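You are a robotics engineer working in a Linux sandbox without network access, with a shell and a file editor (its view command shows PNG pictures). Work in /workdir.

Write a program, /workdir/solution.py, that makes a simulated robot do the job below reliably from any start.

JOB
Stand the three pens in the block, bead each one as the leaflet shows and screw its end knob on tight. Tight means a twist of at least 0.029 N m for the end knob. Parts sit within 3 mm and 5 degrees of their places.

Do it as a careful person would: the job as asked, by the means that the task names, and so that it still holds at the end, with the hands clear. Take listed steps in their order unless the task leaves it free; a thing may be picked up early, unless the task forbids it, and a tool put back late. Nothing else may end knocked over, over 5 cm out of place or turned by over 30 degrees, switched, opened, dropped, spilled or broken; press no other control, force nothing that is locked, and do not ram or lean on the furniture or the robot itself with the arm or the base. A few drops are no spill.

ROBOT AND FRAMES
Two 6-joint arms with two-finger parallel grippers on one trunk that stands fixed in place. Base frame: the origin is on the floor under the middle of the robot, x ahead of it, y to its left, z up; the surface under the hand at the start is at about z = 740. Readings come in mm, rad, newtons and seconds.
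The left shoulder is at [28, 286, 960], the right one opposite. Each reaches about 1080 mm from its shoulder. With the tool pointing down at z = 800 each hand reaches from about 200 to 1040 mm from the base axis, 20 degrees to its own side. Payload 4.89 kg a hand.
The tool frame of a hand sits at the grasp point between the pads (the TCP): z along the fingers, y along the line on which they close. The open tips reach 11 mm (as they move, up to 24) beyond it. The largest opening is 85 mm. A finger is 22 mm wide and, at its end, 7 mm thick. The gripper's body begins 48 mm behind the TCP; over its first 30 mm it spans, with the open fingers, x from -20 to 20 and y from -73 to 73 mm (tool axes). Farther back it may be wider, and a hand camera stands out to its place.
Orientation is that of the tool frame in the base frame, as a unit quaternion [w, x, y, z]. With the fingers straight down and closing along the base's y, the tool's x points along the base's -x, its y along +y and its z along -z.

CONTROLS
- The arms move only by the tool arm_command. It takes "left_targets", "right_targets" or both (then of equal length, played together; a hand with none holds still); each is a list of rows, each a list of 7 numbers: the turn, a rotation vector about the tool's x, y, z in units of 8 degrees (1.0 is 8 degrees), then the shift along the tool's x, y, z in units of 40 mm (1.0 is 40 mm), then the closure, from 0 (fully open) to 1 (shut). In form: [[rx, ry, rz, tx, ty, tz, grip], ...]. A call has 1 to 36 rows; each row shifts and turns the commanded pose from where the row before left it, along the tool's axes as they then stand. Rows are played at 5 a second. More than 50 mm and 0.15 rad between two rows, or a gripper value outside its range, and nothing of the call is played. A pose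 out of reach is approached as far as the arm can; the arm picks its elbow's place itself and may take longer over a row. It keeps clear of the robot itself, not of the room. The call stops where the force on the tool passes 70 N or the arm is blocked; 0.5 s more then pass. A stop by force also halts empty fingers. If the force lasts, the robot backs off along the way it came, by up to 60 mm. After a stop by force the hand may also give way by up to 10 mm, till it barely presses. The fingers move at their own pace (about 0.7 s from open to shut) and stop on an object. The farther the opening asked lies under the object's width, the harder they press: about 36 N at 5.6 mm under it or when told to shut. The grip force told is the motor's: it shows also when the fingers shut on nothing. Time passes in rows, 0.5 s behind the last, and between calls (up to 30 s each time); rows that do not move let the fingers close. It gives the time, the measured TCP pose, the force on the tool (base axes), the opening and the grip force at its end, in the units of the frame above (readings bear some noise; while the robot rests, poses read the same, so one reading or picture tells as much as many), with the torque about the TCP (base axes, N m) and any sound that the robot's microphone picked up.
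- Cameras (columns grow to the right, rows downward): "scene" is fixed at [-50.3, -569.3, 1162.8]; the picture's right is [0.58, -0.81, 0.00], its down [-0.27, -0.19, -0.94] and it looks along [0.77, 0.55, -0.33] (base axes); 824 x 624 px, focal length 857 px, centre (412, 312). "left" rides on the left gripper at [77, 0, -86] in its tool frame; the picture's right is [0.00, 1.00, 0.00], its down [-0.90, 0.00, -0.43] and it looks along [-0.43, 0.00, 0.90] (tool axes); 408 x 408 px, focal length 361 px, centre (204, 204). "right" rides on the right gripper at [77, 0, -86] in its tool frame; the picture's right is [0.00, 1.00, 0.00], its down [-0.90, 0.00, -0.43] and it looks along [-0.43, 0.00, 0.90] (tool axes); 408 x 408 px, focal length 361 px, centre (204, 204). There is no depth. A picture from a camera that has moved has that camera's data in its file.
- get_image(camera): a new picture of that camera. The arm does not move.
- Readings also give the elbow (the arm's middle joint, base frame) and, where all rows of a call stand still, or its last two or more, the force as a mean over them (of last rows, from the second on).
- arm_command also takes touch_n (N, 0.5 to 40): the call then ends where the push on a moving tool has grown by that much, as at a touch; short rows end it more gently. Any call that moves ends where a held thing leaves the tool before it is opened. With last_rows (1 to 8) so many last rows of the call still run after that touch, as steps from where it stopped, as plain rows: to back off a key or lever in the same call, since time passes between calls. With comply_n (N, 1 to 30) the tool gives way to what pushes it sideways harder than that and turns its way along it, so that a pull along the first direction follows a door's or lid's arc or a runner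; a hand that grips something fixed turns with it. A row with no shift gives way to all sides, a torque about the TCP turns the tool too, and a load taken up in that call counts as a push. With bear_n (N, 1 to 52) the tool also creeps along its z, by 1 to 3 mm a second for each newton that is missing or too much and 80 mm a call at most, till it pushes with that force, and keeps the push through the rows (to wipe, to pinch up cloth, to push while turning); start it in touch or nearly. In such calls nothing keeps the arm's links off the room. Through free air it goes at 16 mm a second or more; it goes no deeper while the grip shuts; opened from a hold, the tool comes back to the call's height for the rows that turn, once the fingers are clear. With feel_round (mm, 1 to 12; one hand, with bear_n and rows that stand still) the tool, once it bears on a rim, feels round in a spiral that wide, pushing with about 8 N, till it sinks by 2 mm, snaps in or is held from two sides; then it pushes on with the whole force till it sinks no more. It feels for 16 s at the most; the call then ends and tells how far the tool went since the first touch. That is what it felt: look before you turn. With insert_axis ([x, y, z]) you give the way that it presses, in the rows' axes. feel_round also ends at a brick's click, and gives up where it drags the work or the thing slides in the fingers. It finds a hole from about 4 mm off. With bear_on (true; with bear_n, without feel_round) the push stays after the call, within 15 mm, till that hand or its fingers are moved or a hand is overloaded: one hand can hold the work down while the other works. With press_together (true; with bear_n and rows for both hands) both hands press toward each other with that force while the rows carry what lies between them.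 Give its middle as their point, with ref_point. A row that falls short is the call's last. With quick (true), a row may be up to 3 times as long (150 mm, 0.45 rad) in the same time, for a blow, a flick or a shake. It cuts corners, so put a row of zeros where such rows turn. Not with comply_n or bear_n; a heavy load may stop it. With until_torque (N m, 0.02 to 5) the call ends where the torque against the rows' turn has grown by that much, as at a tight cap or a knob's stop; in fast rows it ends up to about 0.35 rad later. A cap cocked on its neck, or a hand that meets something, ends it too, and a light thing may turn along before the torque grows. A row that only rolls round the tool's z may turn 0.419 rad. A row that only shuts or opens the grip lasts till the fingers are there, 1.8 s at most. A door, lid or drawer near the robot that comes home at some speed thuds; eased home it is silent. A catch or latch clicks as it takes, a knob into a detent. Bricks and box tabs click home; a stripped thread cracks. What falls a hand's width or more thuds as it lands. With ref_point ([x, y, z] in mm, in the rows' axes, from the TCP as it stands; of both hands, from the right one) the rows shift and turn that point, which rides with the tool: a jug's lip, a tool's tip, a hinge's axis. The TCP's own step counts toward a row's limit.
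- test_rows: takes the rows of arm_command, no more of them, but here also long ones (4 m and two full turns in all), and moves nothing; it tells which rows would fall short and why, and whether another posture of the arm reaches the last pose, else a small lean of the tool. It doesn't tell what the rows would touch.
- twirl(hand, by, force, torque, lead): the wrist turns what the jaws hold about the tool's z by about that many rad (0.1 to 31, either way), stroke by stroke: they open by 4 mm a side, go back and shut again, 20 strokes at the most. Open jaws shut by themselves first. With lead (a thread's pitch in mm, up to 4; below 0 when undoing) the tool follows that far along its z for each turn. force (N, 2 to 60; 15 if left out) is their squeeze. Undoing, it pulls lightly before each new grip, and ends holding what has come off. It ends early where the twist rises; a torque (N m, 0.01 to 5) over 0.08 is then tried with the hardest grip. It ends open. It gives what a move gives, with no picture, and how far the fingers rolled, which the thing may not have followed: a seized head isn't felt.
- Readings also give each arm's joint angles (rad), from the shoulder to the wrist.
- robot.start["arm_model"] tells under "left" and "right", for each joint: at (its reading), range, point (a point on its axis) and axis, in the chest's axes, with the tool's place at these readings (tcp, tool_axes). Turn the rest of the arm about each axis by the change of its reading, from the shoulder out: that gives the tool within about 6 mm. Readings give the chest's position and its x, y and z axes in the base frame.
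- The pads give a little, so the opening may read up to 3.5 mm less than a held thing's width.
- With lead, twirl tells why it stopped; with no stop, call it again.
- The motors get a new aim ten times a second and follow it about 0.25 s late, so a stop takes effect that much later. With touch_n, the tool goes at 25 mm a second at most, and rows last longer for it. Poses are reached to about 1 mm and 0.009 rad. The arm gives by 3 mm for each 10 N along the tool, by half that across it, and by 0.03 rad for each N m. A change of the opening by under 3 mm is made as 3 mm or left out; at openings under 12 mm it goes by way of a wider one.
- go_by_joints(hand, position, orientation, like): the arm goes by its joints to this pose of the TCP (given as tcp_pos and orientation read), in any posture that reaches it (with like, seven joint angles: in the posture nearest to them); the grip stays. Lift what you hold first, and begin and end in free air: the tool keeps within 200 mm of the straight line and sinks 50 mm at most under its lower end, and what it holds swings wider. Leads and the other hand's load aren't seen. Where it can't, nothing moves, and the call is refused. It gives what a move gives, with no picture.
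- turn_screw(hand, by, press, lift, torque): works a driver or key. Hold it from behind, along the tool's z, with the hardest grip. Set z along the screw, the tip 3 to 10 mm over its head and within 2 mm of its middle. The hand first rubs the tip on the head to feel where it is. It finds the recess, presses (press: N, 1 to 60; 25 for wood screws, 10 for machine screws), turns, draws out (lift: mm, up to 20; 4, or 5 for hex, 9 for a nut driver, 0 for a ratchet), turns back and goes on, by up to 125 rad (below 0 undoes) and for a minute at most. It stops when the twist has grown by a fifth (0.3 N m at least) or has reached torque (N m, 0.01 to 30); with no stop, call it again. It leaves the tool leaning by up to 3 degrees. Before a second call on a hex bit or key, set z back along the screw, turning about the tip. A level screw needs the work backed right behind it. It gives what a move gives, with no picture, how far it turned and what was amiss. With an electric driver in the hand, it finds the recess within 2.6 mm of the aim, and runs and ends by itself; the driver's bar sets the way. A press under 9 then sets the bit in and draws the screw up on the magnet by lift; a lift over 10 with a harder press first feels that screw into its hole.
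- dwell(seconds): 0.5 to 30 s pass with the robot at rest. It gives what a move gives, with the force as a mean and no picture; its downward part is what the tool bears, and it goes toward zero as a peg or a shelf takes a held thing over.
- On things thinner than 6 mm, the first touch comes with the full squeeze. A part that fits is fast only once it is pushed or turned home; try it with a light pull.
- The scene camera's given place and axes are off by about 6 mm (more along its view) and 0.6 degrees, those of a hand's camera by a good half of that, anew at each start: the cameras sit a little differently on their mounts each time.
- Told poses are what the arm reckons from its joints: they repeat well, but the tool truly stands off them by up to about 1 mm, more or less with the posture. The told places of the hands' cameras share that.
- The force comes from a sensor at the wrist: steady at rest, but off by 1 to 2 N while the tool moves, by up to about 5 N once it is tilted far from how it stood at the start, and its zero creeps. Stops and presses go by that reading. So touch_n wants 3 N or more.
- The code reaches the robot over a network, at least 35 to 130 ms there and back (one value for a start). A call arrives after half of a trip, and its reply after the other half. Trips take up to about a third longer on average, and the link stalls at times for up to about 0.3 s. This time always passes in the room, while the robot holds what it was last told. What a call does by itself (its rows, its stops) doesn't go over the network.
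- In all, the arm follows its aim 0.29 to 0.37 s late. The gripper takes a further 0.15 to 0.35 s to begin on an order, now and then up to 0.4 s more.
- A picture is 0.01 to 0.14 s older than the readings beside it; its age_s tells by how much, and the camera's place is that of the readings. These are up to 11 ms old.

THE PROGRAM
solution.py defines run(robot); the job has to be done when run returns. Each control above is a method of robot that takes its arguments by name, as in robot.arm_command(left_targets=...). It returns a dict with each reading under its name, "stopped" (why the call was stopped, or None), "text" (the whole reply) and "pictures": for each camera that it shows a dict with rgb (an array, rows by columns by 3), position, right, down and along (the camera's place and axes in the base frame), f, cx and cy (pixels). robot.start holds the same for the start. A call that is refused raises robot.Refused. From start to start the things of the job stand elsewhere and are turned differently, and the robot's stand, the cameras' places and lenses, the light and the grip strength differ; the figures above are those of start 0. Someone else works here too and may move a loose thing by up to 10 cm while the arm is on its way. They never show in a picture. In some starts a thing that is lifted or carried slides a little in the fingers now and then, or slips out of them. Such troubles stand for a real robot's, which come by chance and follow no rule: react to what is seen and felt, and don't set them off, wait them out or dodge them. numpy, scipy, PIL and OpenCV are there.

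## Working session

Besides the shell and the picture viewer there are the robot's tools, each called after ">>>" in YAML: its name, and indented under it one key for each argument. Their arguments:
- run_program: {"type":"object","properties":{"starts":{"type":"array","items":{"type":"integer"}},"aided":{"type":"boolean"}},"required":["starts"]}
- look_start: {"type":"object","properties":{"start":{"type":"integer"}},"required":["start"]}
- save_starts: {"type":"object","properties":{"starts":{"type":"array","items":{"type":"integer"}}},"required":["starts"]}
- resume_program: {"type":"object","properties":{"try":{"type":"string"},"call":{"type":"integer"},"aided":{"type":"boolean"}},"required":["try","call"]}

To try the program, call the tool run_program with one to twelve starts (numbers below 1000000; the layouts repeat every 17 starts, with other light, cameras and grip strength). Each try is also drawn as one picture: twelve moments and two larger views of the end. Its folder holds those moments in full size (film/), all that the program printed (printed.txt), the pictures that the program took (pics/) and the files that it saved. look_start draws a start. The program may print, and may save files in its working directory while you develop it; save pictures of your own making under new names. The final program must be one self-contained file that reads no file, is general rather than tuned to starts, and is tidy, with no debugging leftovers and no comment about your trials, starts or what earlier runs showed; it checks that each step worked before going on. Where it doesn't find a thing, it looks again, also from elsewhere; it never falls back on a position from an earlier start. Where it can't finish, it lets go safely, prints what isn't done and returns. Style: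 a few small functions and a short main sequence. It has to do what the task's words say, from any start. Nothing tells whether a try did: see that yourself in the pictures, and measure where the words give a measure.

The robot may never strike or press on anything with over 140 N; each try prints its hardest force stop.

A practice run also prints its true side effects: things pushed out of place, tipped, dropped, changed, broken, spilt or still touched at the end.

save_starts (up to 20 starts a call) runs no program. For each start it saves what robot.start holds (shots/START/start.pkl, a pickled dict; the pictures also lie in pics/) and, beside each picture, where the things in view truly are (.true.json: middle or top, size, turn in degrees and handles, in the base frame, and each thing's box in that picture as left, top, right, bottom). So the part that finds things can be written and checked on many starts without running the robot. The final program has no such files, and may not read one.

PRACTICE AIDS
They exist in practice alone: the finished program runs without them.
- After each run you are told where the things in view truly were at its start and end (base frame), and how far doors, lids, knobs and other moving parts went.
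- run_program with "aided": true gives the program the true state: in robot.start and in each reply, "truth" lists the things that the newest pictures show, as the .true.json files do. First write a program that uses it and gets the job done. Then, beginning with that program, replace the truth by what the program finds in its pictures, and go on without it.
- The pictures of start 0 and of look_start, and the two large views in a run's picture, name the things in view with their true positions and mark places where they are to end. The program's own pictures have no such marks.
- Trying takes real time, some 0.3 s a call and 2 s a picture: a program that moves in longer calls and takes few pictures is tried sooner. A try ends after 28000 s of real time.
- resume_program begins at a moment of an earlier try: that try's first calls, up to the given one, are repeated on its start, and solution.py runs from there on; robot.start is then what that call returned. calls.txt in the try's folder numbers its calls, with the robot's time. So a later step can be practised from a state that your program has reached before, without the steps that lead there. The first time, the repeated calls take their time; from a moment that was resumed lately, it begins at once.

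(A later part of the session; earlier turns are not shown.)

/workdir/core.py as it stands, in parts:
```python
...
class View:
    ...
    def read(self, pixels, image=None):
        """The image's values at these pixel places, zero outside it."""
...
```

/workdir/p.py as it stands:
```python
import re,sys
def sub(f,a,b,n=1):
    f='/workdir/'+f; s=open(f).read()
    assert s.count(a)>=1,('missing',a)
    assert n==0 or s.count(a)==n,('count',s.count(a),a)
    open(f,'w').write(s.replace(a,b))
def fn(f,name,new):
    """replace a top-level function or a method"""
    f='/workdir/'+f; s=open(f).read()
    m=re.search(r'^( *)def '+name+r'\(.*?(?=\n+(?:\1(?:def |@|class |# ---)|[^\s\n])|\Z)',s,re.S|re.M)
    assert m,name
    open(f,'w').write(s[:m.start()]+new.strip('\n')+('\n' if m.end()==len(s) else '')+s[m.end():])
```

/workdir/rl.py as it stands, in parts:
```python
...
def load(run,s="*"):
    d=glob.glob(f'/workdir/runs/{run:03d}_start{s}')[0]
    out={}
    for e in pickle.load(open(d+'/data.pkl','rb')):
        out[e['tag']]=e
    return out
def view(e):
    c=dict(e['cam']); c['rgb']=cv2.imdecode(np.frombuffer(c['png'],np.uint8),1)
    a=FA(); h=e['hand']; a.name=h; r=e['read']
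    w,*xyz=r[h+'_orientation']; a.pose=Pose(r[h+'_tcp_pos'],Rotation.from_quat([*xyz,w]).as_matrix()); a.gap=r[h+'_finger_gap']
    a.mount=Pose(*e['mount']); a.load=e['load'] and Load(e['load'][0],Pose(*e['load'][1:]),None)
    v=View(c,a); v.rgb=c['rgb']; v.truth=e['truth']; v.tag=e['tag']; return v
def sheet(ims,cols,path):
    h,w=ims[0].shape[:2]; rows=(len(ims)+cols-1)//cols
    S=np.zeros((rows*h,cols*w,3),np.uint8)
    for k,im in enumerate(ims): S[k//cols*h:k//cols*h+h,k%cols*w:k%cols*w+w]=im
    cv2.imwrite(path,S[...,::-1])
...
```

>>> run_program:
  starts: [0,1,2,3,4,5,6,7]
  aided: true

```text
start 0: the program ran to its end; ended at 1497 s after 684 calls; force stops 0; side effects: none; picture: runs/025_start0/film.png
truly, at the start (base frame, mm): pen block middle [653.0, -18.0, 763.0], turned 166.0 degrees; beadable pen middle [674.0, 267.0, 761.0], turned -95.0 degrees; small bead middle [631.0, -261.0, 755.0], turned -70.0 degrees; large bead middle [495.0, -174.0, 757.0], turned 115.0 degrees; hexagon bead middle [581.0, -282.0, 755.0], turned 91.0 degrees; beadable pen middle [669.0, 214.0, 761.0], turned -95.0 degrees; hexagon bead middle [651.0, -120.0, 755.0], turned -128.0 degrees; large bead middle [581.0, -222.0, 757.0], turned 91.0 degrees; small bead middle [495.0, -213.0, 755.0], turned -108.0 degrees; beadable pen middle [679.0, 319.0, 761.0], turned -95.0 degrees; large bead middle [516.0, -273.0, 757.0], turned 33.0 degrees; small bead middle [567.0, -90.0, 748.0], turned 106.0 degrees; hexagon bead middle [494.0, -128.0, 755.0], turned -160.0 degrees; end knob middle [460.0, -163.0, 755.0], turned 91.0 degrees; end knob middle [461.0, -223.0, 755.0], turned 91.0 degrees; end knob middle [461.0, -283.0, 755.0], turned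 91.0 degrees
truly, at the end (base frame, mm): pen block middle [653.0, -18.0, 763.0], turned 166.0 degrees; beadable pen middle [817.0, -67.0, 745.0], turned 39.0 degrees; small bead middle [631.0, -261.0, 755.0], turned -70.0 degrees; large bead middle [495.0, -174.0, 757.0], turned 115.0 degrees; hexagon bead middle [581.0, -282.0, 755.0], turned 91.0 degrees; hexagon bead middle [651.0, -120.0, 755.0], turned -128.0 degrees; large bead middle [581.0, -222.0, 757.0], turned 91.0 degrees; small bead middle [495.0, -213.0, 755.0], turned -108.0 degrees; large bead middle [516.0, -273.0, 757.0], turned 33.0 degrees; small bead middle [567.0, -90.0, 748.0], turned 106.0 degrees; end knob middle [461.0, -223.0, 755.0], turned 91.0 degrees; end knob middle [461.0, -283.0, 755.0], turned 91.0 degrees; pen leaflet middle [969.0, -56.0, 873.0], turned -92.0 degrees; bead board middle [556.0, -222.0, 744.0], turned -89.0 degrees; letter v block middle [775.0, -435.0, 756.0], turned -89.0 degrees; heart block middle [710.0, -435.0, 756.0], turned -82.0 degrees
[66] Mishap INJECT drop pink pen P([704.1, -13.3, 829.2] sl6.2 b-15)
[66] Mishap: left the tool
[134] Mishap: neither hand can take the pink pen
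[201] Mishap: neither hand can take the pink pen
[270] Mishap: neither hand can take the pink pen
[338] Mishap: neither hand can take the pink pen
[407] Mishap: neither hand can take the pink pen
[476] Mishap: neither hand can take the pink pen
[545] Mishap: neither hand can take the pink pen
[684] end: clock 1496.8 calls 684 pics 278 cpu 89 tight 0

start 1: the program ran to its end; ended at 1217 s after 611 calls; force stops 0; side effects: none; picture: runs/025_start1/film.png
truly, at the start (base frame, mm): pen block middle [786.0, 7.0, 763.0], turned 8.0 degrees; beadable pen middle [748.0, 221.0, 761.0], turned -99.0 degrees; small bead middle [553.0, -325.0, 748.0], turned -89.0 degrees; large bead middle [778.0, -150.0, 757.0], turned -141.0 degrees; hexagon bead middle [755.0, -324.0, 755.0], turned 95.0 degrees; beadable pen middle [740.0, 168.0, 761.0], turned -99.0 degrees; hexagon bead middle [653.0, -181.0, 755.0], turned -22.0 degrees; large bead middle [750.0, -264.0, 757.0], turned 95.0 degrees; small bead middle [690.0, -270.0, 755.0], turned 95.0 degrees; beadable pen middle [757.0, 272.0, 761.0], turned -99.0 degrees; large bead middle [695.0, -329.0, 757.0], turned 95.0 degrees; small bead middle [586.0, -168.0, 755.0], turned -32.0 degrees; hexagon bead middle [738.0, -164.0, 755.0], turned -2.0 degrees; end knob middle [625.0, -215.0, 755.0], turned 95.0 degrees; end knob middle [630.0, -275.0, 755.0], turned 95.0 degrees; end knob middle [635.0, -335.0, 755.0], turned 95.0 degrees
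truly, at the end (base frame, mm): pen block middle [786.0, 7.0, 763.0], turned 8.0 degrees; beadable pen middle [794.0, -10.0, 792.0], turned -106.0 degrees; small bead middle [553.0, -325.0, 748.0], turned -89.0 degrees; large bead middle [778.0, -150.0, 757.0], turned -141.0 degrees; hexagon bead middle [755.0, -324.0, 755.0], turned 95.0 degrees; beadable pen middle [740.0, 171.0, 761.0], turned -99.0 degrees; hexagon bead middle [653.0, -181.0, 755.0], turned -22.0 degrees; large bead middle [750.0, -264.0, 757.0], turned 95.0 degrees; small bead middle [690.0, -270.0, 755.0], turned 95.0 degrees; beadable pen middle [757.0, 273.0, 761.0], turned -99.0 degrees; large bead middle [695.0, -329.0, 757.0], turned 95.0 degrees; small bead middle [586.0, -168.0, 755.0], turned -32.0 degrees; hexagon bead middle [738.0, -164.0, 755.0], turned -2.0 degrees; end knob middle [625.0, -215.0, 755.0], turned 95.0 degrees; end knob middle [630.0, -275.0, 755.0], turned 95.0 degrees; end knob middle [635.0, -335.0, 755.0], turned 95.0 degrees
[65] Mishap INJECT drop pink pen P([719.9, 19.2, 828.7] sl7.4 b-11)
[65] Mishap: left the tool
[125] Mishap: the pink pen is not seen clearly
[184] Mishap: the pink pen is not seen clearly
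[244] Mishap: the pink pen is not seen clearly
[313] Mishap: neither hand can take the pink pen
[371] Mishap: the pink pen is not seen clearly
[430] Mishap: the pink pen is not seen clearly
[496] Mishap: neither hand can take the pink pen
[611] end: clock 1217.3 calls 611 pics 250 cpu 83 tight 0

start 2: the program ran to its end; ended at 1266 s after 568 calls; force stops 0; side effects: none; picture: runs/025_start2/film.png
truly, at the start (base frame, mm): pen block middle [553.0, 67.0, 763.0], turned 40.0 degrees; beadable pen middle [548.0, 295.0, 761.0], turned -62.0 degrees; small bead middle [618.0, -279.0, 755.0], turned 86.0 degrees; large bead middle [512.0, -119.0, 757.0], turned 164.0 degrees; hexagon bead middle [558.0, -275.0, 755.0], turned 86.0 degrees; beadable pen middle [573.0, 248.0, 761.0], turned -62.0 degrees; hexagon bead middle [590.0, -173.0, 755.0], turned 130.0 degrees; large bead middle [561.0, -215.0, 757.0], turned 86.0 degrees; small bead middle [502.0, -212.0, 755.0], turned 86.0 degrees; beadable pen middle [523.0, 341.0, 761.0], turned -62.0 degrees; large bead middle [522.0, -279.0, 757.0], turned -30.0 degrees; small bead middle [396.0, -98.0, 747.0], turned -73.0 degrees; hexagon bead middle [476.0, -264.0, 755.0], turned 40.0 degrees; end knob middle [445.0, -148.0, 755.0], turned 86.0 degrees; end knob middle [442.0, -208.0, 755.0], turned 86.0 degrees; end knob middle [438.0, -268.0, 755.0], turned 86.0 degrees
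truly, at the end (base frame, mm): pen block middle [553.0, 66.0, 763.0], turned 40.0 degrees; beadable pen middle [506.0, 27.0, 814.0], turned -129.0 degrees; small bead middle [618.0, -279.0, 755.0], turned 86.0 degrees; large bead middle [512.0, -119.0, 757.0], turned 164.0 degrees; hexagon bead middle [558.0, -275.0, 755.0], turned 86.0 degrees; beadable pen middle [553.0, 67.0, 814.0], turned 86.0 degrees; hexagon bead middle [590.0, -173.0, 755.0], turned 130.0 degrees; large bead middle [561.0, -215.0, 757.0], turned 86.0 degrees; small bead middle [502.0, -212.0, 755.0], turned 86.0 degrees; beadable pen middle [622.0, 176.0, 745.0], turned 82.0 degrees; large bead middle [522.0, -279.0, 757.0], turned -30.0 degrees; small bead middle [396.0, -98.0, 747.0], turned -73.0 degrees; hexagon bead middle [476.0, -264.0, 755.0], turned 40.0 degrees; end knob middle [445.0, -148.0, 755.0], turned 86.0 degrees; end knob middle [442.0, -208.0, 755.0], turned 86.0 degrees; end knob middle [438.0, -268.0, 755.0], turned 86.0 degrees
[90] Mishap INJECT drop teal pen P([539.2, 92.0, 826.7] sl17.1 b8)
[90] Mishap: left the tool
[163] Mishap INJECT drop black pen P([526.9, 194.5, 807.1] sl44.7 b10)
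[163] Mishap: left the tool
[207] Mishap: neither hand can take the black pen
[251] Mishap: neither hand can take the black pen
[295] Mishap: neither hand can take the black pen
[341] Mishap: neither hand can take the black pen
[385] Mishap: neither hand can take the black pen
[430] Mishap: neither hand can take the black pen
[568] end: clock 1266.2 calls 568 pics 211 cpu 73 tight 0

start 3: the program ran to its end; ended at 1395 s after 642 calls; force stops 0; side effects: none; picture: runs/025_start3/film.png
truly, at the start (base frame, mm): pen block middle [833.0, 110.0, 763.0], turned 96.0 degrees; beadable pen middle [769.0, 314.0, 761.0], turned -110.0 degrees; small bead middle [761.0, -233.0, 755.0], turned 174.0 degrees; large bead middle [578.0, -65.0, 757.0], turned -22.0 degrees; hexagon bead middle [726.0, -227.0, 755.0], turned 89.0 degrees; beadable pen middle [751.0, 265.0, 761.0], turned -110.0 degrees; hexagon bead middle [726.0, -37.0, 749.0], turned 173.0 degrees; large bead middle [726.0, -152.0, 757.0], turned 29.0 degrees; small bead middle [667.0, -166.0, 755.0], turned 89.0 degrees; beadable pen middle [787.0, 363.0, 761.0], turned -110.0 degrees; large bead middle [646.0, -220.0, 757.0], turned 168.0 degrees; small bead middle [647.0, -105.0, 755.0], turned -47.0 degrees; hexagon bead middle [680.0, -55.0, 755.0], turned -91.0 degrees; end knob middle [613.0, -76.0, 755.0], turned -32.0 degrees; end knob middle [607.0, -165.0, 755.0], turned 89.0 degrees; end knob middle [606.0, -225.0, 755.0], turned 89.0 degrees
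truly, at the end (base frame, mm): pen block middle [833.0, 110.0, 763.0], turned 96.0 degrees; beadable pen middle [919.0, 81.0, 745.0], turned 5.0 degrees; small bead middle [761.0, -233.0, 755.0], turned 174.0 degrees; large bead middle [578.0, -65.0, 757.0], turned -22.0 degrees; hexagon bead middle [726.0, -227.0, 755.0], turned 89.0 degrees; hexagon bead middle [726.0, -37.0, 749.0], turned 173.0 degrees; large bead middle [726.0, -152.0, 757.0], turned 29.0 degrees; small bead middle [667.0, -166.0, 755.0], turned 89.0 degrees; large bead middle [646.0, -220.0, 757.0], turned 168.0 degrees; small bead middle [647.0, -105.0, 755.0], turned -47.0 degrees; hexagon bead middle [680.0, -55.0, 755.0], turned -91.0 degrees; end knob middle [613.0, -76.0, 755.0], turned -32.0 degrees; end knob middle [607.0, -165.0, 755.0], turned 89.0 degrees; end knob middle [606.0, -225.0, 755.0], turned 89.0 degrees; pen leaflet middle [1021.0, 107.0, 873.0], turned -82.0 degrees; bead board middle [702.0, -166.0, 744.0], turned -91.0 degrees
[62] Mishap INJECT drop pink pen P([799.8, 122.4, 827.4] sl22.9 b-20)
[62] Mishap: left the tool
[127] Mishap: neither hand can take the pink pen
[194] Mishap: neither hand can take the pink pen
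[258] Mishap: neither hand can take the pink pen
[322] Mishap: neither hand can take the pink pen
[386] Mishap: neither hand can take the pink pen
[450] Mishap: neither hand can take the pink pen
[514] Mishap: neither hand can take the pink pen
[642] end: clock 1394.4 calls 642 pics 258 cpu 88 tight 0

start 4: the program ran to its end; ended at 1343 s after 637 calls; force stops 0; side effects: none; picture: runs/025_start4/film.png
truly, at the start (base frame, mm): pen block middle [669.0, 79.0, 763.0], turned -82.0 degrees; beadable pen middle [699.0, 290.0, 761.0], turned -92.0 degrees; small bead middle [524.0, -189.0, 755.0], turned -166.0 degrees; large bead middle [589.0, 3.0, 750.0], turned 42.0 degrees; hexagon bead middle [679.0, -228.0, 755.0], turned 90.0 degrees; beadable pen middle [697.0, 237.0, 761.0], turned -92.0 degrees; hexagon bead middle [718.0, -38.0, 749.0], turned -177.0 degrees; large bead middle [679.0, -168.0, 757.0], turned 90.0 degrees; small bead middle [619.0, -169.0, 755.0], turned 90.0 degrees; beadable pen middle [701.0, 342.0, 761.0], turned -92.0 degrees; large bead middle [619.0, -229.0, 757.0], turned 90.0 degrees; small bead middle [707.0, -92.0, 755.0], turned -176.0 degrees; hexagon bead middle [658.0, -134.0, 755.0], turned 7.0 degrees; end knob middle [559.0, -109.0, 755.0], turned 90.0 degrees; end knob middle [559.0, -169.0, 755.0], turned 90.0 degrees; end knob middle [559.0, -229.0, 755.0], turned 90.0 degrees
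truly, at the end (base frame, mm): pen block middle [669.0, 79.0, 763.0], turned -82.0 degrees; beadable pen middle [682.0, 187.0, 745.0], turned 77.0 degrees; small bead middle [524.0, -189.0, 755.0], turned -166.0 degrees; large bead middle [589.0, 3.0, 750.0], turned 42.0 degrees; hexagon bead middle [679.0, -228.0, 755.0], turned 90.0 degrees; beadable pen middle [697.0, 238.0, 761.0], turned -92.0 degrees; hexagon bead middle [718.0, -38.0, 749.0], turned -177.0 degrees; large bead middle [679.0, -168.0, 757.0], turned 90.0 degrees; small bead middle [619.0, -169.0, 755.0], turned 90.0 degrees; beadable pen middle [701.0, 342.0, 761.0], turned -92.0 degrees; large bead middle [619.0, -229.0, 757.0], turned 90.0 degrees; small bead middle [707.0, -92.0, 755.0], turned -176.0 degrees; hexagon bead middle [658.0, -134.0, 755.0], turned 7.0 degrees; end knob middle [559.0, -109.0, 755.0], turned 90.0 degrees; end knob middle [559.0, -169.0, 755.0], turned 90.0 degrees; end knob middle [559.0, -229.0, 755.0], turned 90.0 degrees
[62] Mishap INJECT drop pink pen P([630.7, 235.0, 814.2] sl55.7 b-4)
[62] Mishap: left the tool
[124] Mishap: neither hand can take the pink pen
[189] Mishap: neither hand can take the pink pen
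[254] Mishap: neither hand can take the pink pen
[319] Mishap: neither hand can take the pink pen
[381] Mishap: neither hand can take the pink pen
[446] Mishap: neither hand can take the pink pen
[510] Mishap: neither hand can take the pink pen
[637] end: clock 1343.2 calls 637 pics 258 cpu 84 tight 0

start 5: the program ran to its end; ended at 1337 s after 638 calls; force stops 0; side effects: none; picture: runs/025_start5/film.png
truly, at the start (base frame, mm): pen block middle [760.0, 93.0, 763.0], turned -128.0 degrees; beadable pen middle [739.0, 296.0, 761.0], turned -80.0 degrees; small bead middle [734.0, -190.0, 755.0], turned -145.0 degrees; large bead middle [639.0, -51.0, 757.0], turned -88.0 degrees; hexagon bead middle [682.0, -224.0, 755.0], turned 88.0 degrees; beadable pen middle [749.0, 243.0, 761.0], turned -80.0 degrees; hexagon bead middle [674.0, -84.0, 755.0], turned -170.0 degrees; large bead middle [685.0, -164.0, 757.0], turned 88.0 degrees; small bead middle [653.0, -166.0, 755.0], turned -171.0 degrees; beadable pen middle [730.0, 347.0, 761.0], turned -80.0 degrees; large bead middle [609.0, -215.0, 757.0], turned -67.0 degrees; small bead middle [700.0, -23.0, 747.0], turned 177.0 degrees; hexagon bead middle [757.0, -22.0, 747.0], turned 173.0 degrees; end knob middle [567.0, -99.0, 755.0], turned 88.0 degrees; end knob middle [565.0, -159.0, 755.0], turned 88.0 degrees; end knob middle [562.0, -219.0, 755.0], turned 88.0 degrees
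truly, at the end (base frame, mm): pen block middle [760.0, 93.0, 763.0], turned -128.0 degrees; beadable pen middle [740.0, 222.0, 756.0], turned 87.0 degrees; small bead middle [734.0, -190.0, 755.0], turned -145.0 degrees; large bead middle [639.0, -51.0, 757.0], turned -88.0 degrees; hexagon bead middle [682.0, -224.0, 755.0], turned 88.0 degrees; beadable pen middle [748.0, 246.0, 761.0], turned -80.0 degrees; hexagon bead middle [674.0, -84.0, 755.0], turned -170.0 degrees; large bead middle [685.0, -164.0, 757.0], turned 88.0 degrees; small bead middle [653.0, -166.0, 755.0], turned -171.0 degrees; beadable pen middle [730.0, 348.0, 761.0], turned -80.0 degrees; large bead middle [609.0, -215.0, 757.0], turned -67.0 degrees; small bead middle [700.0, -23.0, 747.0], turned 177.0 degrees; hexagon bead middle [757.0, -22.0, 747.0], turned 173.0 degrees; end knob middle [567.0, -99.0, 755.0], turned 88.0 degrees; end knob middle [565.0, -159.0, 755.0], turned 88.0 degrees; end knob middle [562.0, -219.0, 755.0], turned 88.0 degrees
[61] Mishap INJECT drop pink pen P([768.3, 170.1, 822.3] sl18.4 b4)
[61] Mishap: left the tool
[127] Mishap: neither hand can take the pink pen
[191] Mishap: neither hand can take the pink pen
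[255] Mishap: neither hand can take the pink pen
[318] Mishap: neither hand can take the pink pen
[381] Mishap: neither hand can take the pink pen
[446] Mishap: neither hand can take the pink pen
[510] Mishap: neither hand can take the pink pen
[638] end: clock 1336.9 calls 638 pics 258 cpu 85 tight 0

start 6: the program ran to its end; ended at 455 s after 266 calls; force stops 0; side effects: none; picture: runs/025_start6/film.png
truly, at the start (base frame, mm): pen block middle [623.0, 9.0, 763.0], turned -58.0 degrees; beadable pen middle [593.0, 222.0, 761.0], turned -98.0 degrees; small bead middle [673.0, -322.0, 755.0], turned -88.0 degrees; large bead middle [536.0, -211.0, 757.0], turned -12.0 degrees; hexagon bead middle [608.0, -330.0, 755.0], turned 90.0 degrees; beadable pen middle [585.0, 170.0, 761.0], turned -98.0 degrees; hexagon bead middle [463.0, -142.0, 749.0], turned -175.0 degrees; large bead middle [607.0, -270.0, 757.0], turned 90.0 degrees; small bead middle [547.0, -271.0, 755.0], turned 90.0 degrees; beadable pen middle [600.0, 274.0, 761.0], turned -98.0 degrees; large bead middle [548.0, -331.0, 757.0], turned 90.0 degrees; small bead middle [448.0, -209.0, 754.0], turned 180.0 degrees; hexagon bead middle [604.0, -119.0, 747.0], turned -67.0 degrees; end knob middle [487.0, -211.0, 755.0], turned 90.0 degrees; end knob middle [487.0, -271.0, 755.0], turned 90.0 degrees; end knob middle [488.0, -331.0, 755.0], turned 90.0 degrees
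truly, at the end (base frame, mm): pen block middle [623.0, 9.0, 763.0], turned -58.0 degrees; beadable pen middle [571.0, 66.0, 834.0], turned -87.0 degrees; small bead middle [673.0, -322.0, 755.0], turned -88.0 degrees; large bead middle [536.0, -211.0, 757.0], turned -12.0 degrees; hexagon bead middle [608.0, -330.0, 755.0], turned 90.0 degrees; beadable pen middle [585.0, 171.0, 761.0], turned -98.0 degrees; hexagon bead middle [463.0, -142.0, 749.0], turned -175.0 degrees; large bead middle [607.0, -270.0, 757.0], turned 90.0 degrees; small bead middle [547.0, -271.0, 755.0], turned 90.0 degrees; beadable pen middle [600.0, 275.0, 761.0], turned -98.0 degrees; large bead middle [548.0, -331.0, 757.0], turned 90.0 degrees; small bead middle [448.0, -209.0, 754.0], turned 180.0 degrees; hexagon bead middle [604.0, -119.0, 747.0], turned -67.0 degrees; end knob middle [487.0, -211.0, 755.0], turned 90.0 degrees; end knob middle [487.0, -271.0, 755.0], turned 90.0 degrees; end knob middle [488.0, -331.0, 755.0], turned 90.0 degrees
[66] Mishap INJECT drop pink pen P([590.2, 62.9, 835.4] sl0.2 b-149)
[66] Mishap: left the tool
[90] Mishap: the block is not in sight
[112] Mishap: the block is not in sight
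[134] Mishap: the block is not in sight
[156] Mishap: the block is not in sight
[178] Mishap: the block is not in sight
[200] Mishap: the block is not in sight
[222] Mishap: the block is not in sight
[266] end: clock 455.2 calls 266 pics 98 cpu 22 tight 0

start 7: the program ran to its end; ended at 1325 s after 639 calls; force stops 0; side effects: none; picture: runs/025_start7/film.png
truly, at the start (base frame, mm): pen block middle [758.0, 63.0, 763.0], turned 150.0 degrees; beadable pen middle [716.0, 270.0, 761.0], turned -91.0 degrees; small bead middle [766.0, -237.0, 755.0], turned -148.0 degrees; large bead middle [656.0, -71.0, 749.0], turned -96.0 degrees; hexagon bead middle [700.0, -273.0, 755.0], turned 95.0 degrees; beadable pen middle [715.0, 217.0, 761.0], turned -91.0 degrees; hexagon bead middle [749.0, -119.0, 755.0], turned 109.0 degrees; large bead middle [695.0, -213.0, 757.0], turned 95.0 degrees; small bead middle [606.0, -187.0, 755.0], turned 167.0 degrees; beadable pen middle [718.0, 322.0, 761.0], turned -91.0 degrees; large bead middle [640.0, -278.0, 757.0], turned 95.0 degrees; small bead middle [598.0, -119.0, 755.0], turned 179.0 degrees; hexagon bead middle [646.0, -153.0, 755.0], turned -18.0 degrees; end knob middle [517.0, -81.0, 746.0], turned -123.0 degrees; end knob middle [576.0, -223.0, 755.0], turned 95.0 degrees; end knob middle [581.0, -283.0, 755.0], turned 95.0 degrees
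truly, at the end (base frame, mm): pen block middle [757.0, 63.0, 763.0], turned 150.0 degrees; beadable pen middle [810.0, 31.0, 814.0], turned -98.0 degrees; small bead middle [766.0, -237.0, 755.0], turned -148.0 degrees; large bead middle [656.0, -71.0, 749.0], turned -96.0 degrees; hexagon bead middle [700.0, -273.0, 755.0], turned 95.0 degrees; beadable pen middle [758.0, 63.0, 814.0], turned -6.0 degrees; hexagon bead middle [749.0, -119.0, 755.0], turned 109.0 degrees; large bead middle [695.0, -213.0, 757.0], turned 95.0 degrees; small bead middle [606.0, -187.0, 755.0], turned 167.0 degrees; beadable pen middle [726.0, 285.0, 761.0], turned -93.0 degrees; large bead middle [640.0, -278.0, 757.0], turned 95.0 degrees; small bead middle [598.0, -119.0, 755.0], turned 179.0 degrees; hexagon bead middle [646.0, -153.0, 755.0], turned -18.0 degrees; end knob middle [517.0, -81.0, 746.0], turned -123.0 degrees; end knob middle [576.0, -223.0, 755.0], turned 95.0 degrees; end knob middle [581.0, -283.0, 755.0], turned 95.0 degrees
[95] Mishap INJECT drop teal pen P([735.5, 85.6, 828.9] sl13.8 b-4)
[95] Mishap: left the tool
[143] Mishap: the hole for the teal pen is not where it was
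[226] Mishap INJECT drop black pen P([652.1, 288.2, 816.8] sl76.4 b-2)
[226] Mishap: left the tool
[272] Mishap: neither hand can take the black pen
[319] Mishap: neither hand can take the black pen
[364] Mishap: neither hand can take the black pen
[408] Mishap: neither hand can take the black pen
[454] Mishap: neither hand can take the black pen
[639] end: clock 1324.5 calls 639 pics 229 cpu 83 tight 0
```

```bash
cd /workdir && for f in runs/0{12,13,14,15,16,17,18,19,20,21,22,23,24}_start*/log.txt; do grep -B12 "Mishap.*left the tool" $f | grep -E "take|stand_pen" | tail -1 | cut -c1-60 | sed "s|^|$f |"; done; cat > /tmp/s.py <<'EOF'
from rl import *
import re
ims=[]
for s in range(8):
    E=load(25,s); L=open(f'runs/025_start{s}/log.txt').read()
    n=[int(x) for x in re.findall(r'\[(?:\d+ )?pic(\d+)\] !?measure_pen',L)]
    n=n[-1] if s!=6 else 33
    ims+= [view(E[i]).rgb for i in (n-1,)]
sheet(ims,4,'v/a.png')
EOF
PYTHONPATH=. python /tmp/s.py
```

```text
runs/019_start2/log.txt [584 t1367 pic188] take  R green P([540.3, -297.9, 755.5] sl
runs/021_start1/log.txt [579 t1292 pic185] take  R purple P([810.8, -293.3, 755.4] s
runs/021_start6/log.txt [203 t474 pic67] take  R yellow P([667.8, -205.1, 756.8] sl0
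runs/024_start38/log.txt [528 t1210 pic170] take  R brass P([560.5, -169.3, 755.8] sl
runs/024_start40/log.txt [347 t796 pic112] take  R pink P([536.5, -209.8, 758.2] sl3.grep: runs/012_start*/log.txt: No such file or directory
grep: runs/013_start*/log.txt: No such file or directory
grep: runs/014_start*/log.txt: No such file or directory
grep: runs/015_start*/log.txt: No such file or directory
grep: runs/016_start*/log.txt: No such file or directory
grep: runs/017_start*/log.txt: No such file or directory
grep: runs/020_start*/log.txt: No such file or directory
grep: runs/023_start*/log.txt: No such file or directory
Traceback (most recent call last):
  File "/tmp/s.py", line 1, in <module>
    from rl import *
  File "/workdir/rl.py", line 1, in <module>
    import pickle,cv2,numpy as np,glob
ModuleNotFoundError: No module named 'cv2'
```

View /workdir/v/a.png

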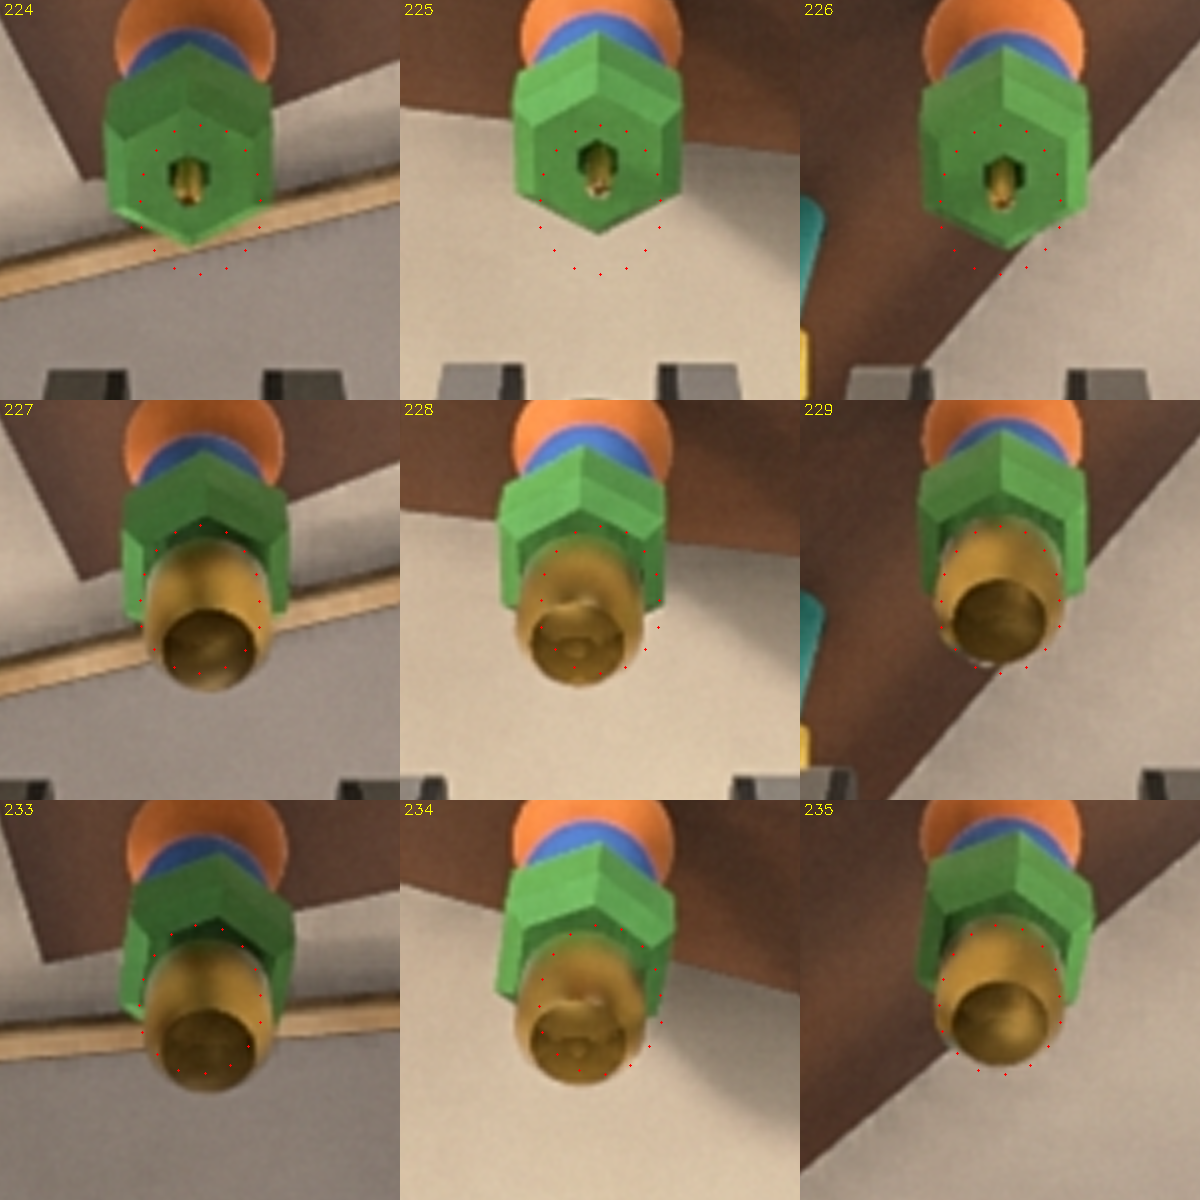

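```bash
cd /workdir && cp /tmp/s.py s_.py && python s_.py; cp /tmp/e.py /dev/null; grep -n "likely_bores" core.py | head -3
```

```text
529:def likely_bores(views, kind, centre):
547:    bores, fits = [UP] if upright else likely_bores(views, kind, centre), []
```

View /workdir/v/a.png

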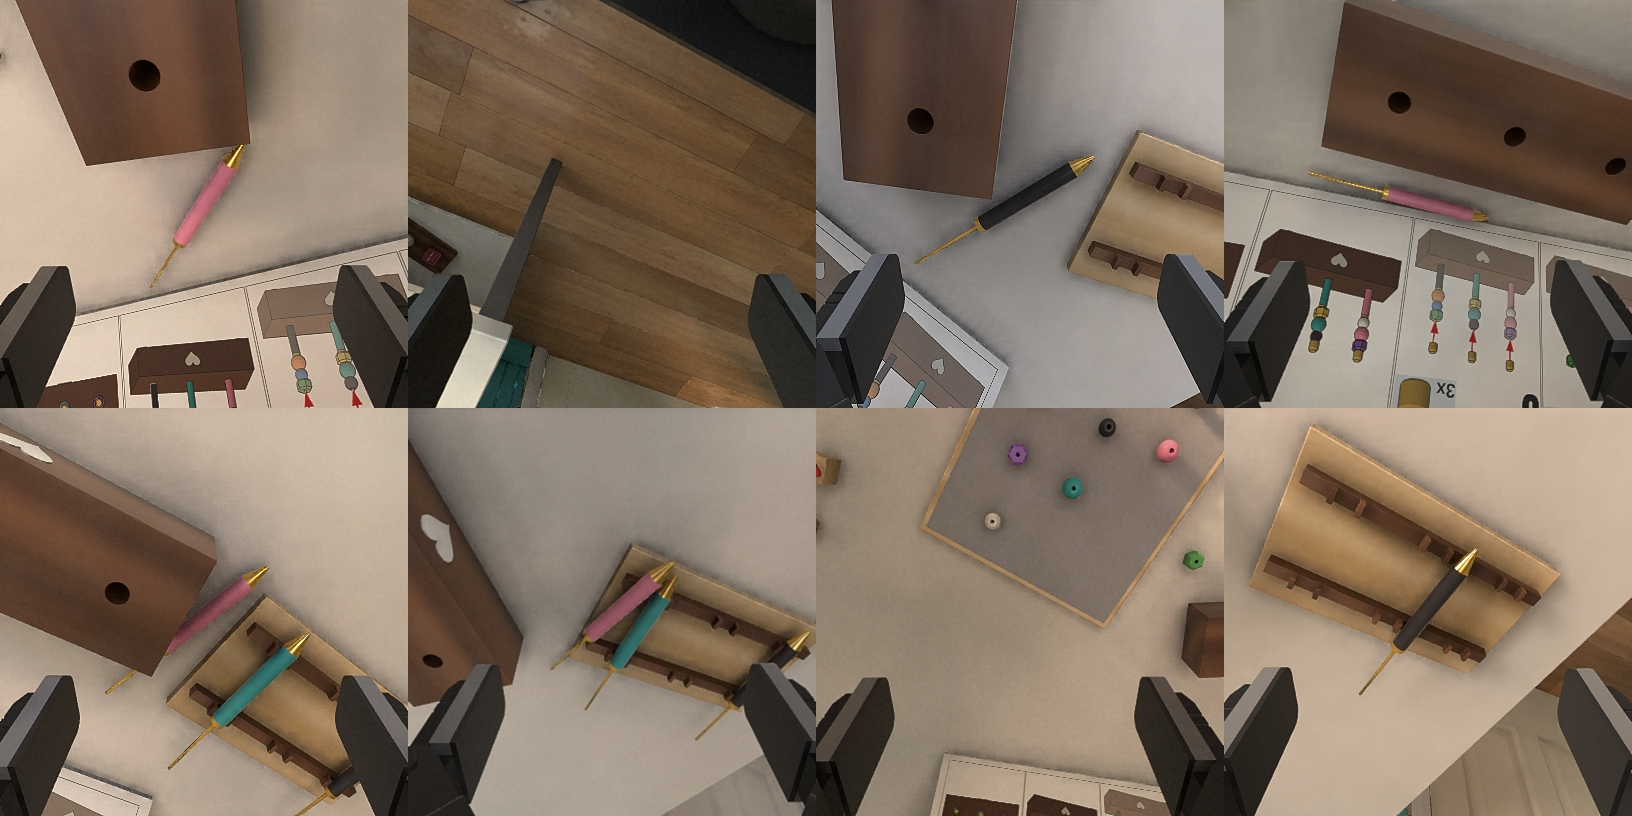

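```bash
cd /workdir && cp -r src src_024 && for s in 0 1 2 3 4 5 7; do echo == $s; grep -E "measure_pen|sight_pen|find_mat|heart_side|measure_block" runs/025_start$s/log.txt | sed -n '1,24p' | cut -c1-150 | grep -v find_mat; done 2>&1 | head -150
```

```text
== 0
  [pic22] heart_side P([652.5, -17.9, 787.6] sl0.0 b0)
  [pic22] sight_pen P([605.3, 272.9, 758.0] sl90.0 b-6)
  [pic22] sight_pen P([601.3, 220.9, 758.0] sl90.0 b-6)
  [pic22] sight_pen P([611.3, 326.9, 758.0] sl90.0 b-6)
  [pic25] measure_pen P([606.4, 273.2, 761.6] sl90.2 b-5) q0.71 true beadable pen d[-0.4, 0.0, 0.3] T90
  [pic48] heart_side P([652.5, -17.8, 787.4] sl0.0 b0)
  [pic48] sight_pen P([770.4, -14.0, 758.0] sl90.0 b-54)
  [pic48] sight_pen P([601.3, 220.9, 758.0] sl90.0 b-6)
  [pic48] sight_pen P([611.3, 326.9, 758.0] sl90.0 b-6)
  [pic51] measure_pen P([772.9, -14.6, 745.5] sl90.1 b-51) q0.85 true beadable pen d[-1.2, 0.2, 0.4] T90
  [pic54] measure_pen P([773.9, -15.0, 744.8] sl90.0 b-51) q0.83 true beadable pen d[-0.3, -0.2, -0.2] T90
  [pic76] heart_side P([652.4, -17.8, 787.7] sl0.0 b0)
  [pic76] sight_pen P([770.4, -14.0, 758.0] sl90.0 b-54)
  [pic76] sight_pen P([603.3, 218.9, 758.0] sl90.0 b-6)
  [pic76] sight_pen P([611.3, 326.9, 758.0] sl90.0 b-6)
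  [pic79] measure_pen P([773.1, -14.8, 745.7] sl90.1 b-51) q0.82 true beadable pen d[-1.1, 0.0, 0.6] T90
  [pic82] measure_pen P([773.7, -15.0, 745.3] sl90.1 b-51) q0.82 true beadable pen d[-0.5, -0.2, 0.2] T90
== 1
  [pic22] heart_side P([785.2, 8.1, 787.2] sl0.0 b0)
  [pic22] sight_pen P([685.6, 231.4, 758.0] sl90.0 b-9)
  [pic22] sight_pen P([675.6, 179.4, 758.0] sl90.0 b-9)
  [pic22] sight_pen P([691.6, 283.4, 758.0] sl90.0 b-9)
  [pic25] measure_pen P([681.9, 232.4, 761.1] sl90.1 b-9) q0.69 true beadable pen d[0.6, 0.8, 0.0] T90
  [pic47] heart_side P([785.2, 8.1, 787.8] sl0.0 b0)
  [pic47] sight_pen P([737.1, -167.1, 758.0] sl90.0 b24)
  [pic47] sight_pen P([675.6, 179.4, 758.0] sl90.0 b-9)
  [pic47] sight_pen P([691.6, 285.4, 758.0] sl90.0 b-9)
  [125 pic50] !measure_pen: the pink pen is not seen clearly q0.15
  [pic71] heart_side P([785.2, 8.0, 787.3] sl0.0 b0)
  [pic71] sight_pen P([798.0, -165.6, 758.0] sl90.0 b144)
  [pic71] sight_pen P([675.6, 181.4, 758.0] sl90.0 b-9)
  [pic71] sight_pen P([691.6, 285.4, 758.0] sl90.0 b-9)
  [184 pic74] !measure_pen: the pink pen is not seen clearly q0.16
  [pic95] heart_side P([785.2, 8.1, 787.2] sl0.0 b0)
== 2
  [pic21] heart_side P([552.4, 66.2, 786.7] sl0.0 b0)
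  [pic21] sight_pen P([488.1, 262.7, 758.0] sl90.0 b27)
  [pic21] sight_pen P([512.1, 216.7, 758.0] sl90.0 b27)
  [pic21] sight_pen P([464.1, 310.7, 758.0] sl90.0 b27)
  [pic24] measure_pen P([487.8, 262.6, 761.2] sl90.1 b28) q0.71 true beadable pen d[-0.5, -0.8, 0.1] T90
  [pic30] measure_block P([552.8, 67.0, 786.7] sl0.0 b0) q0.32
  [pic33] measure_pen P([512.9, 215.8, 761.0] sl90.0 b28) q0.75 true beadable pen d[-0.4, -0.7, -0.0] T90
  [pic45] measure_block P([552.4, 66.2, 786.7] sl0.0 b0) q0.47
  [pic45] sight_pen P([671.6, 29.5, 758.0] sl90.0 b129)
  [pic45] sight_pen P([465.3, 304.5, 758.0] sl90.0 b30)
  [pic48] measure_pen P([568.2, 108.1, 792.5] sl90.2 b-27) q0.63 true beadable pen d[0.4, -0.4, 0.2] T90
  [pic54] measure_block P([552.8, 67.0, 786.7] sl0.0 b0) q0.34
  [pic57] measure_pen P([464.5, 306.7, 761.3] sl89.9 b28) q0.72 true beadable pen d[0.1, -0.7, 0.3] T90
  [pic69] measure_block P([552.4, 66.2, 786.7] sl0.0 b0) q0.50
  [pic69] sight_pen P([543.0, 184.0, 758.0] sl90.0 b-0)
  [pic72] measure_pen P([554.6, 186.0, 745.1] sl89.9 b-8) q0.73 true beadable pen d[-0.6, 0.3, 0.2] T90
  [pic75] measure_pen P([554.8, 185.2, 745.1] sl90.1 b-8) q0.82 true beadable pen d[-0.4, -0.5, 0.0] T90
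  [pic86] measure_block P([552.4, 66.2, 786.7] sl0.0 b0) q0.47
  [pic86] sight_pen P([553.6, 193.4, 758.0] sl90.0 b-9)
== 3
  [pic20] heart_side P([832.7, 110.5, 788.4] sl0.0 b0)
  [pic20] sight_pen P([708.1, 338.8, 758.0] sl90.0 b-21)
  [pic20] sight_pen P([690.1, 286.8, 758.0] sl90.0 b-21)
  [pic20] sight_pen P([726.1, 386.8, 758.0] sl90.0 b-21)
  [pic23] measure_pen P([705.2, 337.1, 760.3] sl90.1 b-20) q0.70 true beadable pen d[-0.4, -0.2, -0.8] T90
  [pic44] heart_side P([832.6, 110.4, 788.2] sl0.0 b0)
  [pic44] sight_pen P([903.1, 146.7, 758.0] sl90.0 b-84)
  [pic44] sight_pen P([690.1, 286.8, 758.0] sl90.0 b-21)
  [pic44] sight_pen P([726.1, 386.8, 758.0] sl90.0 b-21)
  [pic47] measure_pen P([913.1, 147.5, 744.9] sl90.5 b-85) q0.78 true beadable pen d[0.0, -0.7, -0.7] T90
  [pic50] measure_pen P([913.6, 148.3, 746.5] sl90.1 b-85) q0.77 true beadable pen d[0.6, 0.0, 1.3] T90
  [pic70] heart_side P([832.6, 110.5, 787.8] sl0.0 b0)
  [pic70] sight_pen P([905.5, 150.9, 758.0] sl90.0 b-87)
  [pic70] sight_pen P([688.1, 286.8, 758.0] sl90.0 b-21)
  [pic70] sight_pen P([724.1, 386.8, 758.0] sl90.0 b-21)
  [pic73] measure_pen P([913.1, 147.6, 744.5] sl90.0 b-85) q0.73 true beadable pen d[0.0, -0.7, -0.5] T90
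  [pic76] measure_pen P([913.7, 148.4, 746.3] sl90.1 b-85) q0.80 true beadable pen d[0.9, 0.1, 1.2] T90
== 4
  [pic20] heart_side P([669.5, 77.8, 789.1] sl0.0 b0)
  [pic20] sight_pen P([633.1, 292.5, 758.0] sl90.0 b-3)
  [pic20] sight_pen P([631.0, 236.0, 758.0] sl90.0 b-0)
  [pic20] sight_pen P([635.0, 342.0, 758.0] sl90.0 b-0)
  [pic23] measure_pen P([630.1, 291.9, 761.9] sl90.2 b-2) q0.70 true beadable pen d[-1.5, -0.6, 0.7] T90
  [pic44] heart_side P([669.5, 77.8, 788.6] sl0.0 b0)
  [pic44] sight_pen P([614.0, 203.8, 758.0] sl90.0 b-12)
  [pic44] sight_pen P([629.0, 238.0, 758.0] sl90.0 b-0)
  [pic44] sight_pen P([633.0, 342.0, 758.0] sl90.0 b-0)
  [pic47] measure_pen P([614.7, 201.0, 745.3] sl90.1 b-13) q0.67 true beadable pen d[-1.5, -0.8, 0.2] T90
  [pic50] measure_pen P([616.6, 200.8, 747.5] sl89.9 b-13) q0.76 true beadable pen d[0.5, -1.1, 2.6] T90
  [pic70] heart_side P([669.4, 77.8, 788.6] sl0.0 b0)
  [pic70] sight_pen P([613.3, 198.9, 758.0] sl90.0 b-6)
  [pic70] sight_pen P([631.0, 236.0, 758.0] sl90.0 b-0)
  [pic70] sight_pen P([633.0, 342.0, 758.0] sl90.0 b-0)
  [pic73] measure_pen P([614.3, 201.0, 745.5] sl90.3 b-13) q0.67 true beadable pen d[-1.9, -0.8, 0.2] T90
  [pic76] measure_pen P([616.6, 200.9, 747.2] sl90.0 b-13) q0.73 true beadable pen d[0.5, -1.0, 2.3] T90
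== 5
  [pic20] heart_side P([759.9, 93.2, 787.5] sl0.0 b0)
  [pic20] sight_pen P([675.6, 284.6, 758.0] sl90.0 b9)
  [pic20] sight_pen P([683.6, 230.6, 758.0] sl90.0 b9)
  [pic20] sight_pen P([665.6, 336.6, 758.0] sl90.0 b9)
  [pic23] measure_pen P([673.0, 283.2, 761.0] sl90.0 b10) q0.73 true beadable pen d[0.4, -0.8, 0.1] T90
  [pic44] heart_side P([760.0, 93.3, 787.1] sl0.0 b0)
  [pic44] sight_pen P([675.0, 222.0, 758.0] sl90.0 b-0)
  [pic44] sight_pen P([683.6, 234.6, 758.0] sl90.0 b9)
  [pic44] sight_pen P([663.6, 336.6, 758.0] sl90.0 b9)
  [pic47] measure_pen P([673.2, 223.2, 766.9] sl100.1 b-1) q0.76 true beadable pen d[-0.3, -0.3, -0.9] T100
  [pic50] measure_pen P([673.7, 224.1, 768.3] sl100.3 b-1) q0.76 true beadable pen d[0.1, 0.8, 0.2] T100
  [pic70] heart_side P([760.0, 93.2, 786.7] sl0.0 b0)
  [pic70] sight_pen P([675.0, 220.0, 758.0] sl90.0 b-0)
  [pic70] sight_pen P([683.6, 234.6, 758.0] sl90.0 b9)
  [pic70] sight_pen P([663.6, 336.6, 758.0] sl90.0 b9)
  [pic73] measure_pen P([673.2, 223.0, 766.8] sl100.1 b-1) q0.77 true beadable pen d[-0.3, -0.4, -1.0] T100
  [pic76] measure_pen P([673.5, 224.3, 767.7] sl100.2 b-1) q0.73 true beadable pen d[-0.1, 1.0, -0.3] T100
== 7
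  [pic22] heart_side P([757.6, 61.4, 787.2] sl0.0 b0)
  [pic22] sight_pen P([651.0, 268.0, 758.0] sl90.0 b-0)
  [pic22] sight_pen P([649.0, 216.0, 758.0] sl90.0 b-0)
  [pic22] sight_pen P([651.1, 324.5, 758.0] sl90.0 b-3)
  [pic25] measure_pen P([648.3, 270.4, 759.4] sl90.0 b-1) q0.69 true beadable pen d[-0.2, -1.3, -1.6] T90
  [pic31] measure_block P([756.7, 61.3, 784.7] sl0.0 b0) q0.27
  [pic34] measure_pen P([647.3, 217.8, 759.3] sl90.0 b-1) q0.72 true beadable pen d[-0.2, -0.9, -1.7] T90
  [pic46] measure_block P([757.6, 61.4, 787.2] sl0.0 b0) q0.52
  [pic46] sight_pen P([772.6, 141.1, 758.0] sl90.0 b48)
  [pic46] sight_pen P([651.1, 324.5, 758.0] sl90.0 b-3)
  [pic49] measure_pen P([779.8, 137.1, 743.2] sl90.1 b48) q0.85 true beadable pen d[-0.9, -0.9, -1.9] T90
  [pic63] measure_block P([757.6, 61.4, 787.2] sl0.0 b0) q0.49
  [pic63] sight_pen P([780.4, 136.0, 758.0] sl90.0 b54)
  [pic63] sight_pen P([651.1, 324.5, 758.0] sl90.0 b-3)
  [pic66] measure_pen P([779.8, 137.0, 742.9] sl90.0 b47) q0.82 true beadable pen d[-0.4, -1.5, -2.2] T90
  [pic72] measure_block P([756.7, 61.3, 784.7] sl0.0 b0) q0.40
  [pic75] measure_pen P([649.6, 322.6, 759.4] sl90.0 b-1) q0.66 true beadable pen d[-0.9, -1.1, -1.5] T90
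  [pic87] measure_block P([757.6, 61.4, 787.2] sl0.0 b0) q0.53
  [pic87] sight_pen P([659.1, 286.5, 758.0] sl90.0 b-3)
```

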